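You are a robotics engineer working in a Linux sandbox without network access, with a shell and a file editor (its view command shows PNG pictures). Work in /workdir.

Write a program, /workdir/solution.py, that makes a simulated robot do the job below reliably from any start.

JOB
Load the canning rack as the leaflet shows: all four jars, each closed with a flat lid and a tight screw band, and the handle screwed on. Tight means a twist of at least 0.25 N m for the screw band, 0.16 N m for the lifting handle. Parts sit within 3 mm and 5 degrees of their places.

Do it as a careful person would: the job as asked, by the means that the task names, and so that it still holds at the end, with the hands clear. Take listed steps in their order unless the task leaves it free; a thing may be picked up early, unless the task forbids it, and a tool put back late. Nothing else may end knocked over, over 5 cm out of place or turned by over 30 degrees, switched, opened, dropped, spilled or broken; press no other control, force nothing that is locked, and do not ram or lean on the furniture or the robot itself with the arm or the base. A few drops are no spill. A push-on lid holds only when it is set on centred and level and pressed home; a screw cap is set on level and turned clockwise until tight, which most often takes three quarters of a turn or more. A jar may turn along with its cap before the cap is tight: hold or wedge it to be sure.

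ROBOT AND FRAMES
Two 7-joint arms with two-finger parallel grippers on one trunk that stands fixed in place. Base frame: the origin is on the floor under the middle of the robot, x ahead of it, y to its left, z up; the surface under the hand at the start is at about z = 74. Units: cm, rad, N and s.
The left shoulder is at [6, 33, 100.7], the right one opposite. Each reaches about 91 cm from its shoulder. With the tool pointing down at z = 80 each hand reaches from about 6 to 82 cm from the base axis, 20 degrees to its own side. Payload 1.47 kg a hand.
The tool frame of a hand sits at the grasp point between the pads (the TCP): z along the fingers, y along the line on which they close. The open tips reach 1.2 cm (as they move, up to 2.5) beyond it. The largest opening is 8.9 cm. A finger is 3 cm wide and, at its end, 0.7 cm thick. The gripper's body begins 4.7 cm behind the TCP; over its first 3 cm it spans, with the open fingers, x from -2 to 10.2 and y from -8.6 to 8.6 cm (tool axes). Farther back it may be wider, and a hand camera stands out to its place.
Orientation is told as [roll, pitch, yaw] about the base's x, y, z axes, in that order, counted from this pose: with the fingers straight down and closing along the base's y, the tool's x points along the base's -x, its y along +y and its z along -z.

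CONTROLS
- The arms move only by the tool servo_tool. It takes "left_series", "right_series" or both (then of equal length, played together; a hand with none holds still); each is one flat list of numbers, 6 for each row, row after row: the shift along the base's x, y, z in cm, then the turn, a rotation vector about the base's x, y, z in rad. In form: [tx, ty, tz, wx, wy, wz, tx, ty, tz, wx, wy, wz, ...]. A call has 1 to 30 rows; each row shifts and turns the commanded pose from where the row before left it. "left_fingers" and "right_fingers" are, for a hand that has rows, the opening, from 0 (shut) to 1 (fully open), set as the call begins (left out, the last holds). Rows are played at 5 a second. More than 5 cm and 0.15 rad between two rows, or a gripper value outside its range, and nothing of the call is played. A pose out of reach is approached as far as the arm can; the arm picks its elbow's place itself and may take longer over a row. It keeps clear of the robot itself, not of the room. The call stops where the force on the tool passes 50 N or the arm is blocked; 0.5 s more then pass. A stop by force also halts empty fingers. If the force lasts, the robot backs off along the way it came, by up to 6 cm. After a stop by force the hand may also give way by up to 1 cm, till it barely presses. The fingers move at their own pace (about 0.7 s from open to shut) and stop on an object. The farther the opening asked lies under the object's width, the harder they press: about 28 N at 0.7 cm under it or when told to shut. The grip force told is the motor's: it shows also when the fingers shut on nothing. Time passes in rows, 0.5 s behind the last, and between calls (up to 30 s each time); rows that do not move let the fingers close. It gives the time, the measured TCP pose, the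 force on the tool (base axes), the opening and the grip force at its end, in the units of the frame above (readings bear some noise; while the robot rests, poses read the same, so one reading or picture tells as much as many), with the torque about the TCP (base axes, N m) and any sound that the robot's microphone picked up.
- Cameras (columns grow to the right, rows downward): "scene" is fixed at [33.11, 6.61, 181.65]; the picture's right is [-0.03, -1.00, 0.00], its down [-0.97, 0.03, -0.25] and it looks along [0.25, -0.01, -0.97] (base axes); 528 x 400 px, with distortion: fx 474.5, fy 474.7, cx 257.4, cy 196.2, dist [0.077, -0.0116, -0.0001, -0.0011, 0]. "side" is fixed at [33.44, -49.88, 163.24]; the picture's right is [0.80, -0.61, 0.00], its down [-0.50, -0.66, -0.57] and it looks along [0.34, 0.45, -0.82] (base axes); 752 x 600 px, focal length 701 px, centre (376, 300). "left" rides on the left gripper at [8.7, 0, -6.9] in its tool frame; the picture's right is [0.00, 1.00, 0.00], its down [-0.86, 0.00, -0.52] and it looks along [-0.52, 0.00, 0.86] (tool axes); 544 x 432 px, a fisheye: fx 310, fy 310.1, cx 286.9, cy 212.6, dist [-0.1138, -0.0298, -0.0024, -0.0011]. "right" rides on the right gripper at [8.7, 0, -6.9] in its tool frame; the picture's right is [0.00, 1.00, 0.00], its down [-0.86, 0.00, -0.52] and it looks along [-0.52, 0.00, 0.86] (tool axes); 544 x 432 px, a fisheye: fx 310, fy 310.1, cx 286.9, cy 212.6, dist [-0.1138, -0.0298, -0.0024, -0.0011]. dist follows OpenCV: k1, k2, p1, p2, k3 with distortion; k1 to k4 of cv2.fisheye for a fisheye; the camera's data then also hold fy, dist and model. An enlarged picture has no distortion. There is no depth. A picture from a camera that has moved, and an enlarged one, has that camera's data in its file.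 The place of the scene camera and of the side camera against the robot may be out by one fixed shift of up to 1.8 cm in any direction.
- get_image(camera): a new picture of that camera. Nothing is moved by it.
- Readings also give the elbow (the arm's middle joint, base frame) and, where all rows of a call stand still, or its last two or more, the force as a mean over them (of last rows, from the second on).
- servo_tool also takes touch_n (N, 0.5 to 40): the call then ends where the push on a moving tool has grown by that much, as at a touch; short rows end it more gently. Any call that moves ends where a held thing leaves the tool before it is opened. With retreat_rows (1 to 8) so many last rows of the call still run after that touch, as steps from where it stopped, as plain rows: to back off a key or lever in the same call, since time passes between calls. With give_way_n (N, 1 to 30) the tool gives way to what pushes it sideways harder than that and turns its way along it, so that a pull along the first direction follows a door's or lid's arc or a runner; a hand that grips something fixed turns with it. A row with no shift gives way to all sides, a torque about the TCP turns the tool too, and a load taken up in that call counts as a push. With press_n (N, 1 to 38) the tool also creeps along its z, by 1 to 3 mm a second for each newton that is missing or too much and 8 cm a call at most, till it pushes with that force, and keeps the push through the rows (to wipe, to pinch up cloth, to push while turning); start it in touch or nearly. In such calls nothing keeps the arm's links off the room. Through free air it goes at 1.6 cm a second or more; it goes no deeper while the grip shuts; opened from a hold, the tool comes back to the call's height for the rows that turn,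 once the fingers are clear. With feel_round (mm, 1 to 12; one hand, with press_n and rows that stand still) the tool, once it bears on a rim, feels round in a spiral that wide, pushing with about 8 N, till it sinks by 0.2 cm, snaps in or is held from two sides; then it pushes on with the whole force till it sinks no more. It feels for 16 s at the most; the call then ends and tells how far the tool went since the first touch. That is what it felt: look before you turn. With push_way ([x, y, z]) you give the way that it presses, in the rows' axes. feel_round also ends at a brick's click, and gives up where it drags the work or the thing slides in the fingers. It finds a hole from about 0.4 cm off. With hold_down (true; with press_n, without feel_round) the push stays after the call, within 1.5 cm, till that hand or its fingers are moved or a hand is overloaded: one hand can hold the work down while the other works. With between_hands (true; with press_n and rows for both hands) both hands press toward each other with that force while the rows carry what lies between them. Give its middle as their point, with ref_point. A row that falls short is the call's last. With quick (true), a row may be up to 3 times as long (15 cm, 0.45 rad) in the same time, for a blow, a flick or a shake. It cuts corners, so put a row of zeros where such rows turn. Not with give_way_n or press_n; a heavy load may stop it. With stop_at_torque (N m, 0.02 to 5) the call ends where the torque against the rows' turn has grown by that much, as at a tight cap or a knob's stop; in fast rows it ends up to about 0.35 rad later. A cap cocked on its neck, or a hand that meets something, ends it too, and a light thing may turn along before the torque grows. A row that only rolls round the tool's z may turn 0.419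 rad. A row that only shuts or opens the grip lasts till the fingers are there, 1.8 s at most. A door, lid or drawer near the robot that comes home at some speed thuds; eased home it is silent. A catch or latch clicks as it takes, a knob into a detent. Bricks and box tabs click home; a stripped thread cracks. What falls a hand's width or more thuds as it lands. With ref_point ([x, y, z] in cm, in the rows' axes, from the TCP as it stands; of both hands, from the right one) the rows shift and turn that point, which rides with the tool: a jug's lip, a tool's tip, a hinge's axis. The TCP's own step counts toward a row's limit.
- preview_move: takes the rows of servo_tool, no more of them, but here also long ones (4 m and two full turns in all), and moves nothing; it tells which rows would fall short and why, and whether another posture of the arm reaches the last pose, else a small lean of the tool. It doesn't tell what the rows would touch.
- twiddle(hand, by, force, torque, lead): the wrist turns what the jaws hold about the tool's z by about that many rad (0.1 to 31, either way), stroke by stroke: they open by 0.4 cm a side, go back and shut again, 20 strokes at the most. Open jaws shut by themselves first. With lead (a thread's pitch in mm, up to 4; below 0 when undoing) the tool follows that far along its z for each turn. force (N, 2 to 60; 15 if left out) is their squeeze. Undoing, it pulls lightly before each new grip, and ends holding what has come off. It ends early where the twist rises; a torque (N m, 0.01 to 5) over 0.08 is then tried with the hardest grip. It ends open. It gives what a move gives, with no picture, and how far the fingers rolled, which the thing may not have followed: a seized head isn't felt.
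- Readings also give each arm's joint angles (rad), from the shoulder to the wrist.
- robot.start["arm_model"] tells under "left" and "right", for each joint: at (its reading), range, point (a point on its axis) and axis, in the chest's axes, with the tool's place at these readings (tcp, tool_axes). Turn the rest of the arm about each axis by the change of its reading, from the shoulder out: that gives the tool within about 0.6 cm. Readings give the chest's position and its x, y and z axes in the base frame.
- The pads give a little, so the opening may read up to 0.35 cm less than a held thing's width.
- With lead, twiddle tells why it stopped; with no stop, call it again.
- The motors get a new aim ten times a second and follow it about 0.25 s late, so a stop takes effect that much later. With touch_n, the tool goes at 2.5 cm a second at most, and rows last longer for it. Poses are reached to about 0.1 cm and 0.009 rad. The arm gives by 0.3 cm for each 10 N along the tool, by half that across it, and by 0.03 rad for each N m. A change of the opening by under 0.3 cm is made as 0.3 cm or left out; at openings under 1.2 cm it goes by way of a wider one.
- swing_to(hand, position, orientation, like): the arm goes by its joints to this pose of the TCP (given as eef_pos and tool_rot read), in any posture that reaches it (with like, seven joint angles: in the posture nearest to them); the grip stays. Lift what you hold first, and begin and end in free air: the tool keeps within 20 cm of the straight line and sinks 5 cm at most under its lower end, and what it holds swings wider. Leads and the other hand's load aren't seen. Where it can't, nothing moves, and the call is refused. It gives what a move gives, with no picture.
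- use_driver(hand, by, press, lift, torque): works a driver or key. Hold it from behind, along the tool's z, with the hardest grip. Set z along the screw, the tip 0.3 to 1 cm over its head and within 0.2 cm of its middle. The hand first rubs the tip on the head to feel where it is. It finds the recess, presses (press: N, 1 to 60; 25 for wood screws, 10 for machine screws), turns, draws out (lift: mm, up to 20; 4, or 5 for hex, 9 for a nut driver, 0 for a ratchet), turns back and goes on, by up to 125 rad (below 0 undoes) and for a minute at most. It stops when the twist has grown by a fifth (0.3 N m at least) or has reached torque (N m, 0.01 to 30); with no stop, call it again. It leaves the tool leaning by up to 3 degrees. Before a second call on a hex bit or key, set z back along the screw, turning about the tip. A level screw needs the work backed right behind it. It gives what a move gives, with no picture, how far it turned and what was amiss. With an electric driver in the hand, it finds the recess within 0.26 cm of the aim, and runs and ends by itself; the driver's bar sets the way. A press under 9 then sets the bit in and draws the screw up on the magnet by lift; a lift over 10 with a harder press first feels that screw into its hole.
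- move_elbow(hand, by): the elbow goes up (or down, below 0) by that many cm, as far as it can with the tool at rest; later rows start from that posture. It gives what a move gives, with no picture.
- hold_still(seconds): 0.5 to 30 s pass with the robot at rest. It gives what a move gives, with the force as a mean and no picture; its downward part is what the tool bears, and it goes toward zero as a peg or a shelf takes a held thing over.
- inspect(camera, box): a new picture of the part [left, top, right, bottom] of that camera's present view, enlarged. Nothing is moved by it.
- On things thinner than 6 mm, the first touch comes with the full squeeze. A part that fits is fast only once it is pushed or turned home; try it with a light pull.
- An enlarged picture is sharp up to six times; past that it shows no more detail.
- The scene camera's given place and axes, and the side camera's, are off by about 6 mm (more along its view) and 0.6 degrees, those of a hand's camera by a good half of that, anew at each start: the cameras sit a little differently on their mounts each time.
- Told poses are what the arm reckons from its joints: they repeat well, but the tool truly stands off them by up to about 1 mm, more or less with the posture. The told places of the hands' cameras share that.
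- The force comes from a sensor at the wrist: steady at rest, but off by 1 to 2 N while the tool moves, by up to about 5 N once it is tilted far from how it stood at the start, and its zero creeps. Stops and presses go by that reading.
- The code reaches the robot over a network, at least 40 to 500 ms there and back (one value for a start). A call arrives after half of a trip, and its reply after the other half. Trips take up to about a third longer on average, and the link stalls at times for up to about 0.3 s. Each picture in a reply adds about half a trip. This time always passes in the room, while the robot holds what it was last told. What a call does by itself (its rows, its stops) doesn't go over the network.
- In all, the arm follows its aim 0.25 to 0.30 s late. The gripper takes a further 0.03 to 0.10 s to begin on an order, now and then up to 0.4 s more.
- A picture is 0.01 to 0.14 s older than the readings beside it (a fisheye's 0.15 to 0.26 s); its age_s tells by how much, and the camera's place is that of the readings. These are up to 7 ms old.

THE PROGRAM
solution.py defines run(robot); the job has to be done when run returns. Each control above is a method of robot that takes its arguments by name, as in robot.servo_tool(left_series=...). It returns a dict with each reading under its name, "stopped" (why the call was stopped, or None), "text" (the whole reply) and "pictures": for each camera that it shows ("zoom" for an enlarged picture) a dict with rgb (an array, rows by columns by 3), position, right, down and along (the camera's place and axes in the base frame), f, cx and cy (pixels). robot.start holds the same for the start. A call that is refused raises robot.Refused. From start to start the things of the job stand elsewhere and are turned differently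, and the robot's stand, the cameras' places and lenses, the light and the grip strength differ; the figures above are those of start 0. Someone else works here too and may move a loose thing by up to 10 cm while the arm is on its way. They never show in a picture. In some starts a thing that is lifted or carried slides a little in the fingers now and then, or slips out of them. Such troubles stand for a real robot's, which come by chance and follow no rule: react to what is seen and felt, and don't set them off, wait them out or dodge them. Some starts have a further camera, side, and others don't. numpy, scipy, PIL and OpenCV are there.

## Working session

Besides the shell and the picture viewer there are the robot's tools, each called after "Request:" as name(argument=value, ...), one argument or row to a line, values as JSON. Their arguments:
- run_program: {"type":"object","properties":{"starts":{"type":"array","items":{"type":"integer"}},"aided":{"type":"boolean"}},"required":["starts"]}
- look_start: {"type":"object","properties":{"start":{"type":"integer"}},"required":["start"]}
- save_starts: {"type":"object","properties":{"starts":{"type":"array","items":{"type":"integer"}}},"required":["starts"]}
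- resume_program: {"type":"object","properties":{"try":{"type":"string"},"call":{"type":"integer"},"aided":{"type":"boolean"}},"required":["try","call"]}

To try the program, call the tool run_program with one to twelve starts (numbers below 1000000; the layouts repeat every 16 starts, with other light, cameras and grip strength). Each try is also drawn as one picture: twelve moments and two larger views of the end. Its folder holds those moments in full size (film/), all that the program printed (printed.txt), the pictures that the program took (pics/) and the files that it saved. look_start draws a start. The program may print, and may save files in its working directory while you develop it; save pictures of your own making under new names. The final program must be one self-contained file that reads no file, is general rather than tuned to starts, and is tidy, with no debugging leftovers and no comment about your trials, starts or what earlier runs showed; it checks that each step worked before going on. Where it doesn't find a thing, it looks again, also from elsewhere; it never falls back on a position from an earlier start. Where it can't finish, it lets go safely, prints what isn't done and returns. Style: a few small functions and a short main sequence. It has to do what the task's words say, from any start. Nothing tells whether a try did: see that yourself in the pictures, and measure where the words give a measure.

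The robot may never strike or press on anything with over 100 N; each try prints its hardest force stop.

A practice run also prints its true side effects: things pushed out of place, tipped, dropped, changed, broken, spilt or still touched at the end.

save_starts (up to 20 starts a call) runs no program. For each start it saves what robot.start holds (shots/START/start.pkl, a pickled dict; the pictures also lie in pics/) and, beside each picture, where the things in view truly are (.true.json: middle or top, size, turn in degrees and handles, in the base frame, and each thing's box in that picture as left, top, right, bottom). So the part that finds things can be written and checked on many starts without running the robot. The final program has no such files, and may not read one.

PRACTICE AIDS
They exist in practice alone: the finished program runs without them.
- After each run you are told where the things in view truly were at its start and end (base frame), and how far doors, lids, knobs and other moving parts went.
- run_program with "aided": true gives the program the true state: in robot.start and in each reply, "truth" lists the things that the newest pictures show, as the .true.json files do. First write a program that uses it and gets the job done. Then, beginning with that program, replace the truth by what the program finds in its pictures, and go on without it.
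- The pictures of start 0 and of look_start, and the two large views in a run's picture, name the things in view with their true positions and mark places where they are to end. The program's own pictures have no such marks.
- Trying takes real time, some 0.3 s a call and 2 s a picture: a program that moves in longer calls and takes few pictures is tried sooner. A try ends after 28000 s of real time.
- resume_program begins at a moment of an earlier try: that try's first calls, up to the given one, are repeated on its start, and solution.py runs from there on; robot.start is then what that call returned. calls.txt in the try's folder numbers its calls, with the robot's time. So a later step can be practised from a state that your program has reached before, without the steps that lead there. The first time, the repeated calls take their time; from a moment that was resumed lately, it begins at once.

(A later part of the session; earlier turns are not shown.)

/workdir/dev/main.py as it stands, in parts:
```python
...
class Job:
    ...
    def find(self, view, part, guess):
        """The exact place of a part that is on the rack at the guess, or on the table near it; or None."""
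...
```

```bash
cd /workdir; cat > dev/chk048.py <<'E'
import numpy as np
# rack x,y,yaw | jars | lids | bands | handle  (copied from the run's "truly, at the end" lines; all z were 78.2/81.5/81.2/81.6)
R={208:((70.5,8.2,99),[(75.9,4.4),(66.6,2.8),(74.3,13.6),(65.0,12.1)],[(65.0,12.0),(76.0,4.4),(66.6,2.8),(74.3,13.7)],[(66.6,2.8),(75.9,4.4),(65.0,12.1),(74.3,13.6)],(70.5,8.2)),
209:((73.7,-4.4,88),[(68.8,-8.8),(78.5,.2),(69.2,.4),(78.1,-9.2)],[(69.3,.4),(78.1,-9.3),(68.8,-8.7),(78.5,.2)],[(68.8,-8.8),(69.2,.4),(78.1,-9.2),(78.5,.2)],(73.7,-4.4)),
210:((71.1,2.4,172),[(76.3,6.3),(75.1,-3),(65.8,-1.6),(67.1,7.7)],[(67.2,7.7),(76.4,6.4),(65.9,-1.6),(75.2,-3)],[(76.3,6.3),(65.8,-1.6),(75.1,-3),(67.1,7.7)],(71.1,2.4)),
211:((67.6,5.4,4),[(62.5,9.7),(72.7,1.2),(71.9,10.5),(63.3,.3)],[(72,10.5),(72.8,1.2),(63.3,.3),(62.6,9.7)],[(62.5,9.7),(63.3,.3),(72.7,1.2),(71.9,10.5)],(67.6,5.4)),
212:((73,-12.9,-97),[(77.1,-18.1),(69,-7.6),(67.8,-17),(78.2,-8.8)],[(69,-7.6),(78.2,-8.7),(77.2,-18.1),(67.9,-16.9)],[(69,-7.6),(67.8,-17),(77.1,-18.1),(78.2,-8.8)],(73,-12.9)),
213:((71.4,-5,-8),[(76.8,-1),(67.5,.4),(66.1,-9),(75.4,-10.2)],[(67.6,.5),(76.8,-.9),(75.5,-10.2),(66.2,-8.9)],[(67.5,.4),(76.8,-1),(75.4,-10.2),(66.1,-9)],(71.4,-5)),
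214:((68.8,4.5,12),[(65.2,-1.1),(63.3,8),(72.5,10),(74.5,1)],[(72.5,10),(74.6,1),(65.2,-1),(63.3,8)],[(65.2,-1.1),(63.3,8),(74.5,1),(72.5,10)],(68.8,4.5)),
215:((71.9,4.3,166),[(66.3,.9),(77.7,7.8),(75.3,-1.4),(68.4,10)],[(66.4,.9),(75.3,-1.5),(77.8,7.8),(68.5,9.9)],[(66.3,.9),(77.7,7.8),(75.3,-1.4),(68.4,10)],(71.9,4.3)),
216:((70.1,-6,-85),[(74.3,-.8),(64.9,-1.8),(75.2,-10.2),(65.9,-11.1)],[(75.3,-10.2),(65.9,-11.1),(64.9,-1.7),(74.2,-.7)],[(65.9,-11.1),(74.3,-.8),(64.9,-1.8),(75.2,-10.2)],(70.1,-6)),
217:((70.6,-3.6,-179),[(75.1,1.3),(75.4,-8.1),(66,-8.4),(65.7,1)],[(75.1,1.4),(65.8,1),(66.1,-8.3),(75.5,-8.1)],[(65.7,1),(75.1,1.3),(75.4,-8.1),(66,-8.4)],(70.6,-3.6)),
218:((69.2,13.7,153),[(67.2,20),(71.3,7.4),(63,11.6),(75.6,15.7)],[(75.7,15.7),(63,11.6),(71.4,7.4),(67.2,20)],[(75.6,15.7),(71.3,7.4),(67.2,20),(63,11.6)],(69.2,13.7)),
219:((72.7,-9.7,120),[(71.1,-16.2),(66.2,-8.1),(79.1,-11.3),(74.3,-3.2)],[(66.3,-8.1),(74.4,-3.2),(79.1,-11.2),(71.1,-16.1)],[(71.1,-16.2),(74.3,-3.2),(66.2,-8.1),(79.1,-11.3)],(72.7,-9.7))}
def worst(A,B): return max(min(np.hypot(*np.subtract(a,b)) for a in A) for b in B)
for s,(r,j,l,b,h) in R.items():
    cups=[np.add(r[:2],6.63*np.array([np.cos(a),np.sin(a)])) for a in np.radians(r[2]+45+90*np.arange(4))]
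    print(s,'jar-cup %.2f lid-jar %.2f lid-cup %.2f band-jar %.2f handle %.2f'%(worst(j,cups),worst(l,j),worst(l,cups),worst(b,j),worst([h],[r[:2]])))
E
python3 dev/chk048.py
cat > dev/lastpics.py <<'E'
import sys,glob,cv2,numpy as np
T=[]
for d in sorted(glob.glob(f'runs/{sys.argv[1]}_*')):
    f=sorted(glob.glob(d+'/pics/*.png'),key=lambda f:int(f.split('/')[-1].split('_')[0]))[-1]
    im=cv2.imread(f)[40:400,90:480]; cv2.putText(im,d[-3:],(5,22),0,.7,(0,255,255),2); T.append(im)
T+=[0*T[0]]*(-len(T)%4)
cv2.imwrite('v/last.png',np.vstack([np.hstack(T[i:i+4]) for i in range(0,len(T),4)]))
E
python3 dev/lastpics.py 048
```

```text
208 jar-cup 0.14 lid-jar 0.10 lid-cup 0.17 band-jar 0.00 handle 0.00
209 jar-cup 0.13 lid-jar 0.10 lid-cup 0.23 band-jar 0.00 handle 0.00
210 jar-cup 0.13 lid-jar 0.14 lid-cup 0.15 band-jar 0.00 handle 0.00
211 jar-cup 0.18 lid-jar 0.10 lid-cup 0.25 band-jar 0.00 handle 0.00
212 jar-cup 0.11 lid-jar 0.14 lid-cup 0.15 band-jar 0.00 handle 0.00
213 jar-cup 0.14 lid-jar 0.14 lid-cup 0.28 band-jar 0.00 handle 0.00
214 jar-cup 0.18 lid-jar 0.10 lid-cup 0.26 band-jar 0.00 handle 0.00
215 jar-cup 0.14 lid-jar 0.14 lid-cup 0.23 band-jar 0.00 handle 0.00
216 jar-cup 0.14 lid-jar 0.14 lid-cup 0.27 band-jar 0.00 handle 0.00
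217 jar-cup 0.17 lid-jar 0.14 lid-cup 0.25 band-jar 0.00 handle 0.00
218 jar-cup 0.12 lid-jar 0.10 lid-cup 0.20 band-jar 0.00 handle 0.00
219 jar-cup 0.15 lid-jar 0.10 lid-cup 0.22 band-jar 0.00 handle 0.00
```

View /workdir/v/last.png

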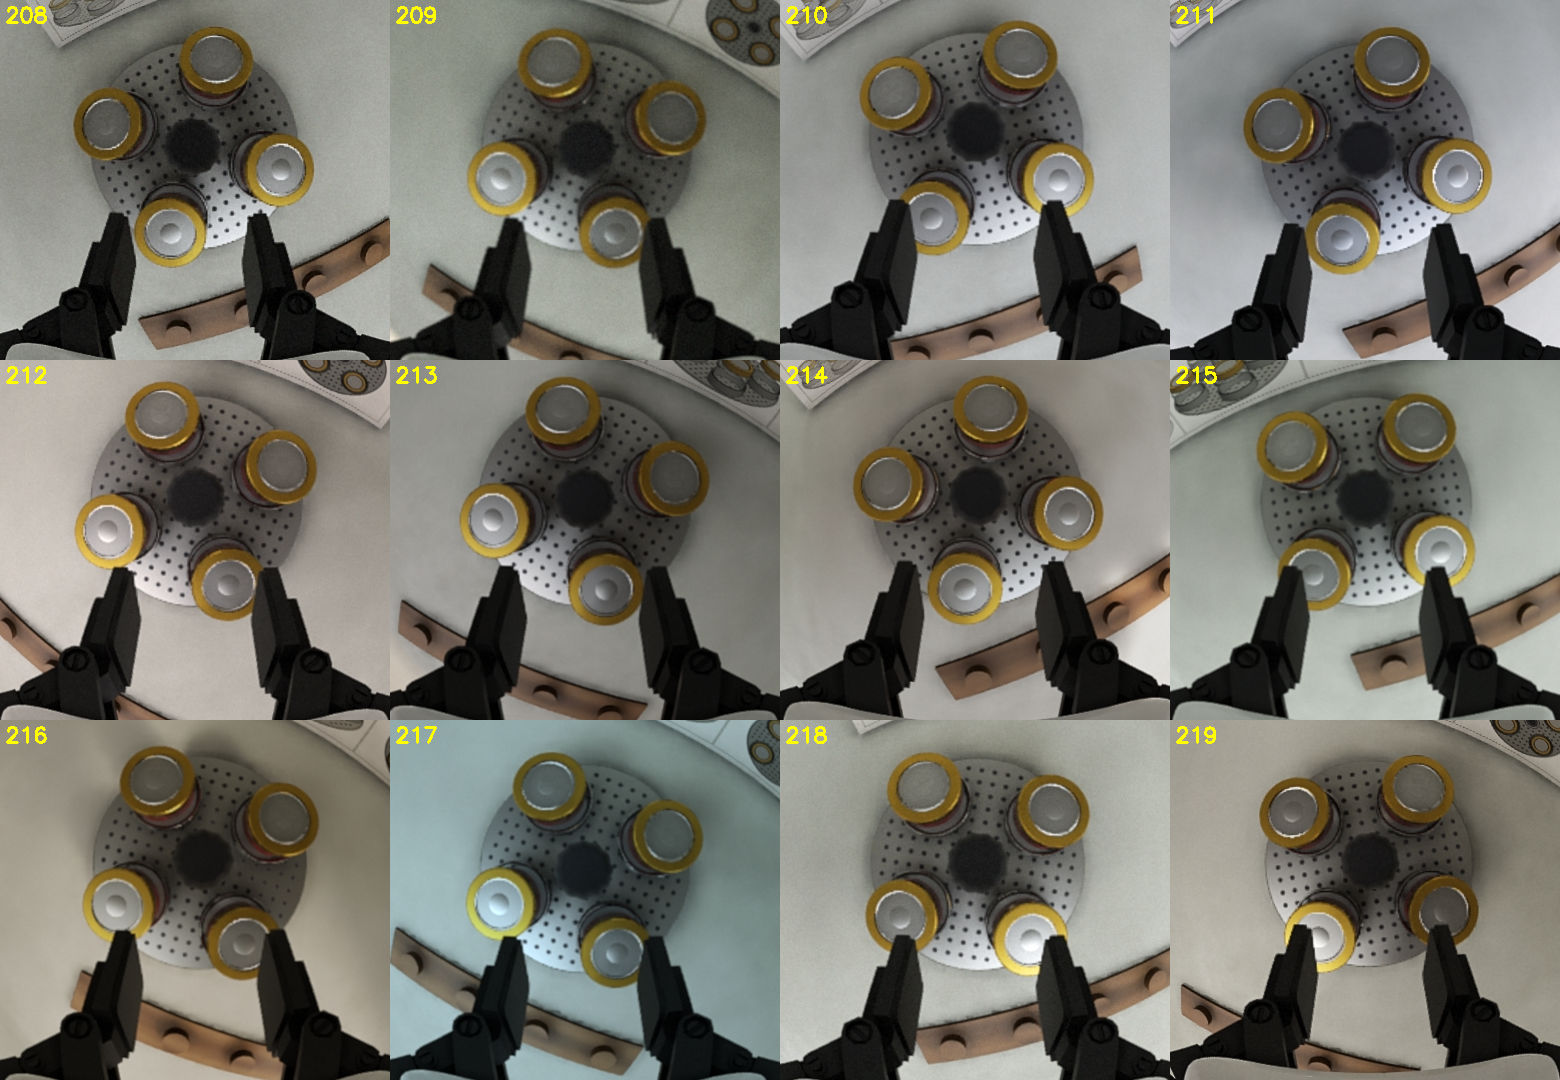

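```bash
cd /workdir; for d in runs/048_*; do echo "${d#runs/048_} $(awk '{c=($4=="servo_tool")?".":($4=="get_image")?"g":"W"; printf "%s",c}' $d/calls.txt)"; echo; done; echo; for d in runs/047_start102 runs/047_start106 runs/047_start108; do echo "${d#runs/} $(awk '{c=($4=="servo_tool")?".":($4=="get_image")?"g":"W"; printf "%s",c}' $d/calls.txt)"; echo; done
```

```text
start208 WWg.g.g.g.W.g.g.g.Wggg.g....g....g.g....g.....g.g....g.....g.g....g....g.g....g....g......g......g.g....g....g.g....g....g.g....g....g.W.g....g....g.W.g......g......g........g............g.W.g....g....g.W.g......g......g......g........g..............g.g....g....g.g......g......g........g.................g.g....g....g.g......g......g........g.................g.Wg.gW..........gW.g....g....g.g......g......g......g......g......g......g......g......g......g........g..........g.W

start209 WWg.g.g.g.W.g.g.g.Wggg.g....g.....g.W.g....g....g.g....g.g....g.....g.g....g....g.W.g....g....g.g....g....g.g....g....g.W.g....g....g.W.g....g....g.g......g......g........g..............g.g....g....g.g......g......g......g........g.................g.g....g....g.g......g......g........g.................g.g....g....g.g......g......g......g......g......g........g.................g......g......g......g......g......g........g...........g.Wg.gW..........g.g....g....g.g......g......g......g......g......g......g......g......g......g......g......g........g.........g.W

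start210 WWg.g.g.g.W.g.g.g.Wggg.g....g....g.W.g....g....g.g....g....g.g....g....g.W.g....g....g.g....g....g.W.g....g....g.g....g....g.W.g.....g.g....g....g.g......g......g......g........g..............g.g....g....g.g......g......g........g...............g.g....g....g.W.g......g......g......g........g...................g..........g.W.g....g....g.W.g......g......g........g.........g.Wg.gW..........gW.g....g....g.g......g......g......g......g......g......g......g......g......g........g........g.W

start211 WWg.g.g.g.W.g.g.g.Wggg.g....g....g.g....g....g.g....g....g.g....g....g.g....g....g.g....g....g.g....g....g.g....g....g.W.g....g....g.W.g......g......g......g........g.................g.W.g....g....g.W.g......g......g........g..........g.W.g....g....g.W.g......g......g........g.................g.W.g....g....g.W.g......g......g........g...........g.Wg.gW.........g.g....g....g.W.g......g......g......g......g......g......g......g......g......g........g........g.W

start212 WWg.g.g.g.W.g.g.g.Wggg.g....g....g.g....g....g.g....g....g.W.g....g.....g.W.g....g....g.g....g....g.g....g....g.g....g....g.g....g....g.g......g......g......g........g................g.g....g....g.g......g......g........g..........g.g....g....g.g......g......g......g........g...................g...................g..........g.g....g....g.g......g......g........g...................g.................g.Wg.gW.........g.g....g.....g.g......g......g......g......g......g......g......g......g......g........g..........g.W

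start213 WWg.g.g.g.W.g.g.g.Wggg.g....g....g.W.g....g.....g.g....g....g.W.g....g.....g.W.g....g....g.g....g....g.g....g....g.g....g....g.g....g....g.g......g......g........g.................g.g....g....g.g......g......g........g............g.g....g....g.g......g......g......g........g.................g.g....g....g.g......g......g........g.................g.Wg.gW........W.gW..........g.g....g.....g.g......g......g......g......g......g......g......g......g......g........g..........g.W

start214 WWg.g.g.g.W.g.g.g.Wggg.g......g.g.Wg.gW........W.gW..........g.g....g....g.W.g....g....g.W.g....g....g.g....g....g.g....g....g.W.g....g....g.W.g....g....g.g....g....g.W.g....g....g.W.g......g.g......g......g........g.................g.W.g....g....g.g......g......g........g..............g.g....g....g.W.g......g......g........g............g.W.g....g....g.W.g......g......g........g..........g.Wg.gW........W.gW..........g.g....g....g.W.g......g......g......g......g......g......g......g......g......g........g.........g.W

start215 WWg.g.g.g.W.g.g.g.Wggg.g.W.g....g....g.W.g....g....g.g....g....g.g....g....g.W.g....g....g.W.g....g....g.g....g....g.g....g....g.W.g....g....g.g......g......g......g........g...................g.................g.g....g....g.W.g......g......g........g.................g.g....g....g.g......g......g......g........g.................g.W.g....g....g.W.g......g......g........g...........g.Wg.gW.........gW.g....g....g.g......g......g......g......g......g......g......g......g......g......g......g........g.........g.W

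start216 WWg.g.g.g.W.g.g.g.Wggg.g......g.g.Wg.gW........W.g.g....g....g.g....g....g.g....g....g.g....g....g.W.g....g....g.g....g....g.g....g....g.g....g....g.g....g....g.g......g......g........g.............g.g.....g.g....g....g.g......g......g......g........g............g.g....g....g.g......g......g........g.............g.g....g....g.g......g......g......g........g.................g.Wg.gW..........g.g....g....g.g......g......g......g......g......g......g......g......g......g........g...........g.W

start217 WWg.g.g.g.W.g.g.g.Wggg.g....g....g.g....g....g.g....g....g.g....g....g.W.g....g....g.g....g....g.g.W.g....g....g.g....g....g.W.g....g....g.g......g......g........g..............g.g....g....g.g......g......g......g........g.................g.g.W.g....g....g.g......g......g......g........g...............g.W.g....g....g.W.g......g......g......g........g.............g.Wg.gW........W.gW..........g.g....g....g.g......g......g......g......g......g......g......g......g......g........g...........g.W

start218 WWg.g.g.g.W.g.g.g.Wggggg.g.W.gW.g.g.g....g....g.g....g.....g.g....g....g.g....g....g.g....g....g.g....g....g.g....g....g.g....g....g.g....g....g.g......g......g........g.................g.W.g....g....g.W.g......g......g........g...........g.W.g....g....g.W.g......g......g........g...................g.................g.W.g....g....g.W.g......g......g........g...................g.................g.Wg.gW........W.gW..........gW.g....g....g.g......g......g......g......g......g......g......g......g......g........g.........g.W

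start219 WWg.g.g.g.W.g.g.g.Wggg.g.....g.W.g....g....g.g....g....g.W.g....g....g.W.g....g....g.g....g....g.g....g....g.g....g....g.g....g....g.g....g....g.g......g......g......g........g...............g.g....g....g.g......g......g........g..............g.g....g....g.g......g......g......g........g............g.g....g....g.g......g......g........g.................g.Wg.gW..........g.g....g....g.g......g......g......g......g......g......g......g......g......g........g........g.W


047_start102 WWg.g.g.g.W.g.g.g.Wggg.g....g....g.W.g....g.....g.W.g....g....g.g.g....g....g.g....g....g.W.g....g....g.W.g....g....g.g....g....g.W.g....g....g.W.g......g......g......g........g.................g.W.g....g....g.g......g......g........g..........g.g....g....g.W.g......g......g........g..............g.W.g....g....g.W.g......g......g........g..........g.Wg.gW........W.gW.......W.gW..........gW.g....g....g.g......g......g......g......g......g......g......g......g......g........g........g.Wg

047_start106 WWg.g.g.g.W.g.g.g.Wggg.g....g....g.g....g....g.g....g....g.g....g....g.g....g....g.g....g....g.g....g....g......g......g......g.g....g....g.g....g....g.g......g......g........g...........g.W.g....g....g.W.g......g......g........g............g.W.g....g....g.W.g......g......g........g.................g.W.g....g....g.W.g......g......g........g.................g.Wg.gW........W.gW..........gW.g....g....g.g......g......g......g......g......g......g......g......g......g........g.........g.Wg

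047_start108 WWg.g.g.g.W.g.g.g.Wggg.g....g....g.g....g....g.W.g....g....g.g....g....g.W.g....g....g.g....g....g.g....g....g.W.g....g....g.W.g....g....g.g......g......g........g............g.g....g....g.g......g......g......g........g.................g.g....g....g.g......g......g........g...........g.g....g....g.W.g......g......g......g........g.............g.Wg.gW..........g.g....g....g.g......g......g......g......g......g......g......g......g......g........g.........g.Wg
```

```bash
cd /workdir; cat > dev/picrow.py <<'E'
import sys,glob,cv2,numpy as np
T=[]
for spec in sys.argv[2:]:
    run,a,b=spec.split(':')
    fs=sorted(glob.glob(f'runs/{run}/pics/*.png'),key=lambda f:int(f.split('/')[-1].split('_')[0]))
    fs=[f for f in fs if not f.split('/')[-1].startswith('000')]
    for f in fs[int(a):int(b)]:
        im=cv2.resize(cv2.imread(f),(320,254),interpolation=cv2.INTER_AREA); cv2.putText(im,run[-3:]+' '+f.split('/')[-1][:-4],(5,18),0,.55,(0,255,255),2); T.append(im)
c=int(sys.argv[1]); T+=[0*T[0]]*(-len(T)%c)
cv2.imwrite('v/a.png',np.vstack([np.hstack(T[i:i+c]) for i in range(0,len(T),c)]))
E
python3 dev/picrow.py 5 048_start214:10:20 048_start216:10:20
```

```text
(no output)
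```

View /workdir/v/a.png

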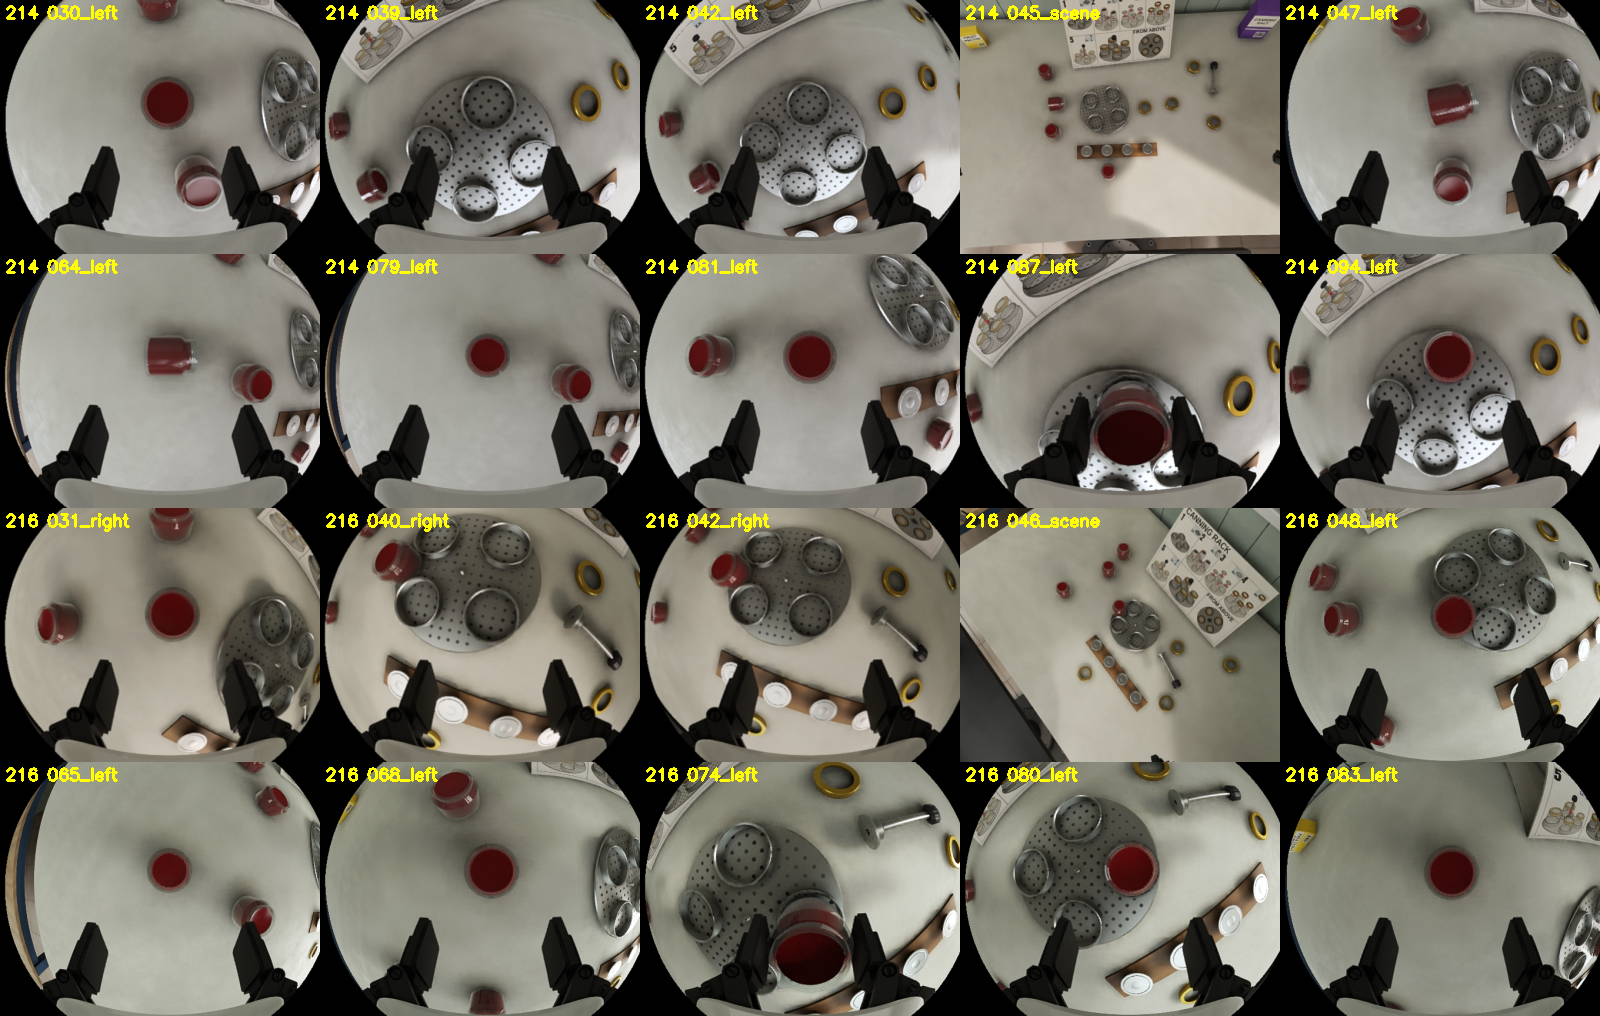

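```bash
cd /workdir; python3 - <<'E'
import re
for s,pat in ((208,'g......g......g.g'),(209,'W.g....g....g.g....g.g'),(210,'W.g.....g.g'),(214,'W.g......g.g......g'),(216,'g.g.....g.g'),(218,'Wggggg'),(219,'ggg.g.....g')):
    L=[l.split()[3] for l in open(f'runs/048_start{s}/calls.txt')]
    t=''.join('.' if c=='servo_tool' else 'g' if c=='get_image' else 'W' for c in L)
    i=t.find(pat); print(s,t[:i].count('g'),pat.count('g'))
E
```

```text
208 24 4
209 13 6
210 34 3
214 44 4
216 47 4
218 7 5
219 7 5
```

```bash
cd /workdir; python3 dev/picrow.py 6 048_start208:22:28 048_start209:14:20 048_start210:33:39 048_start214:43:49 048_start216:46:52 048_start218:9:15
```

```text
(no output)
```

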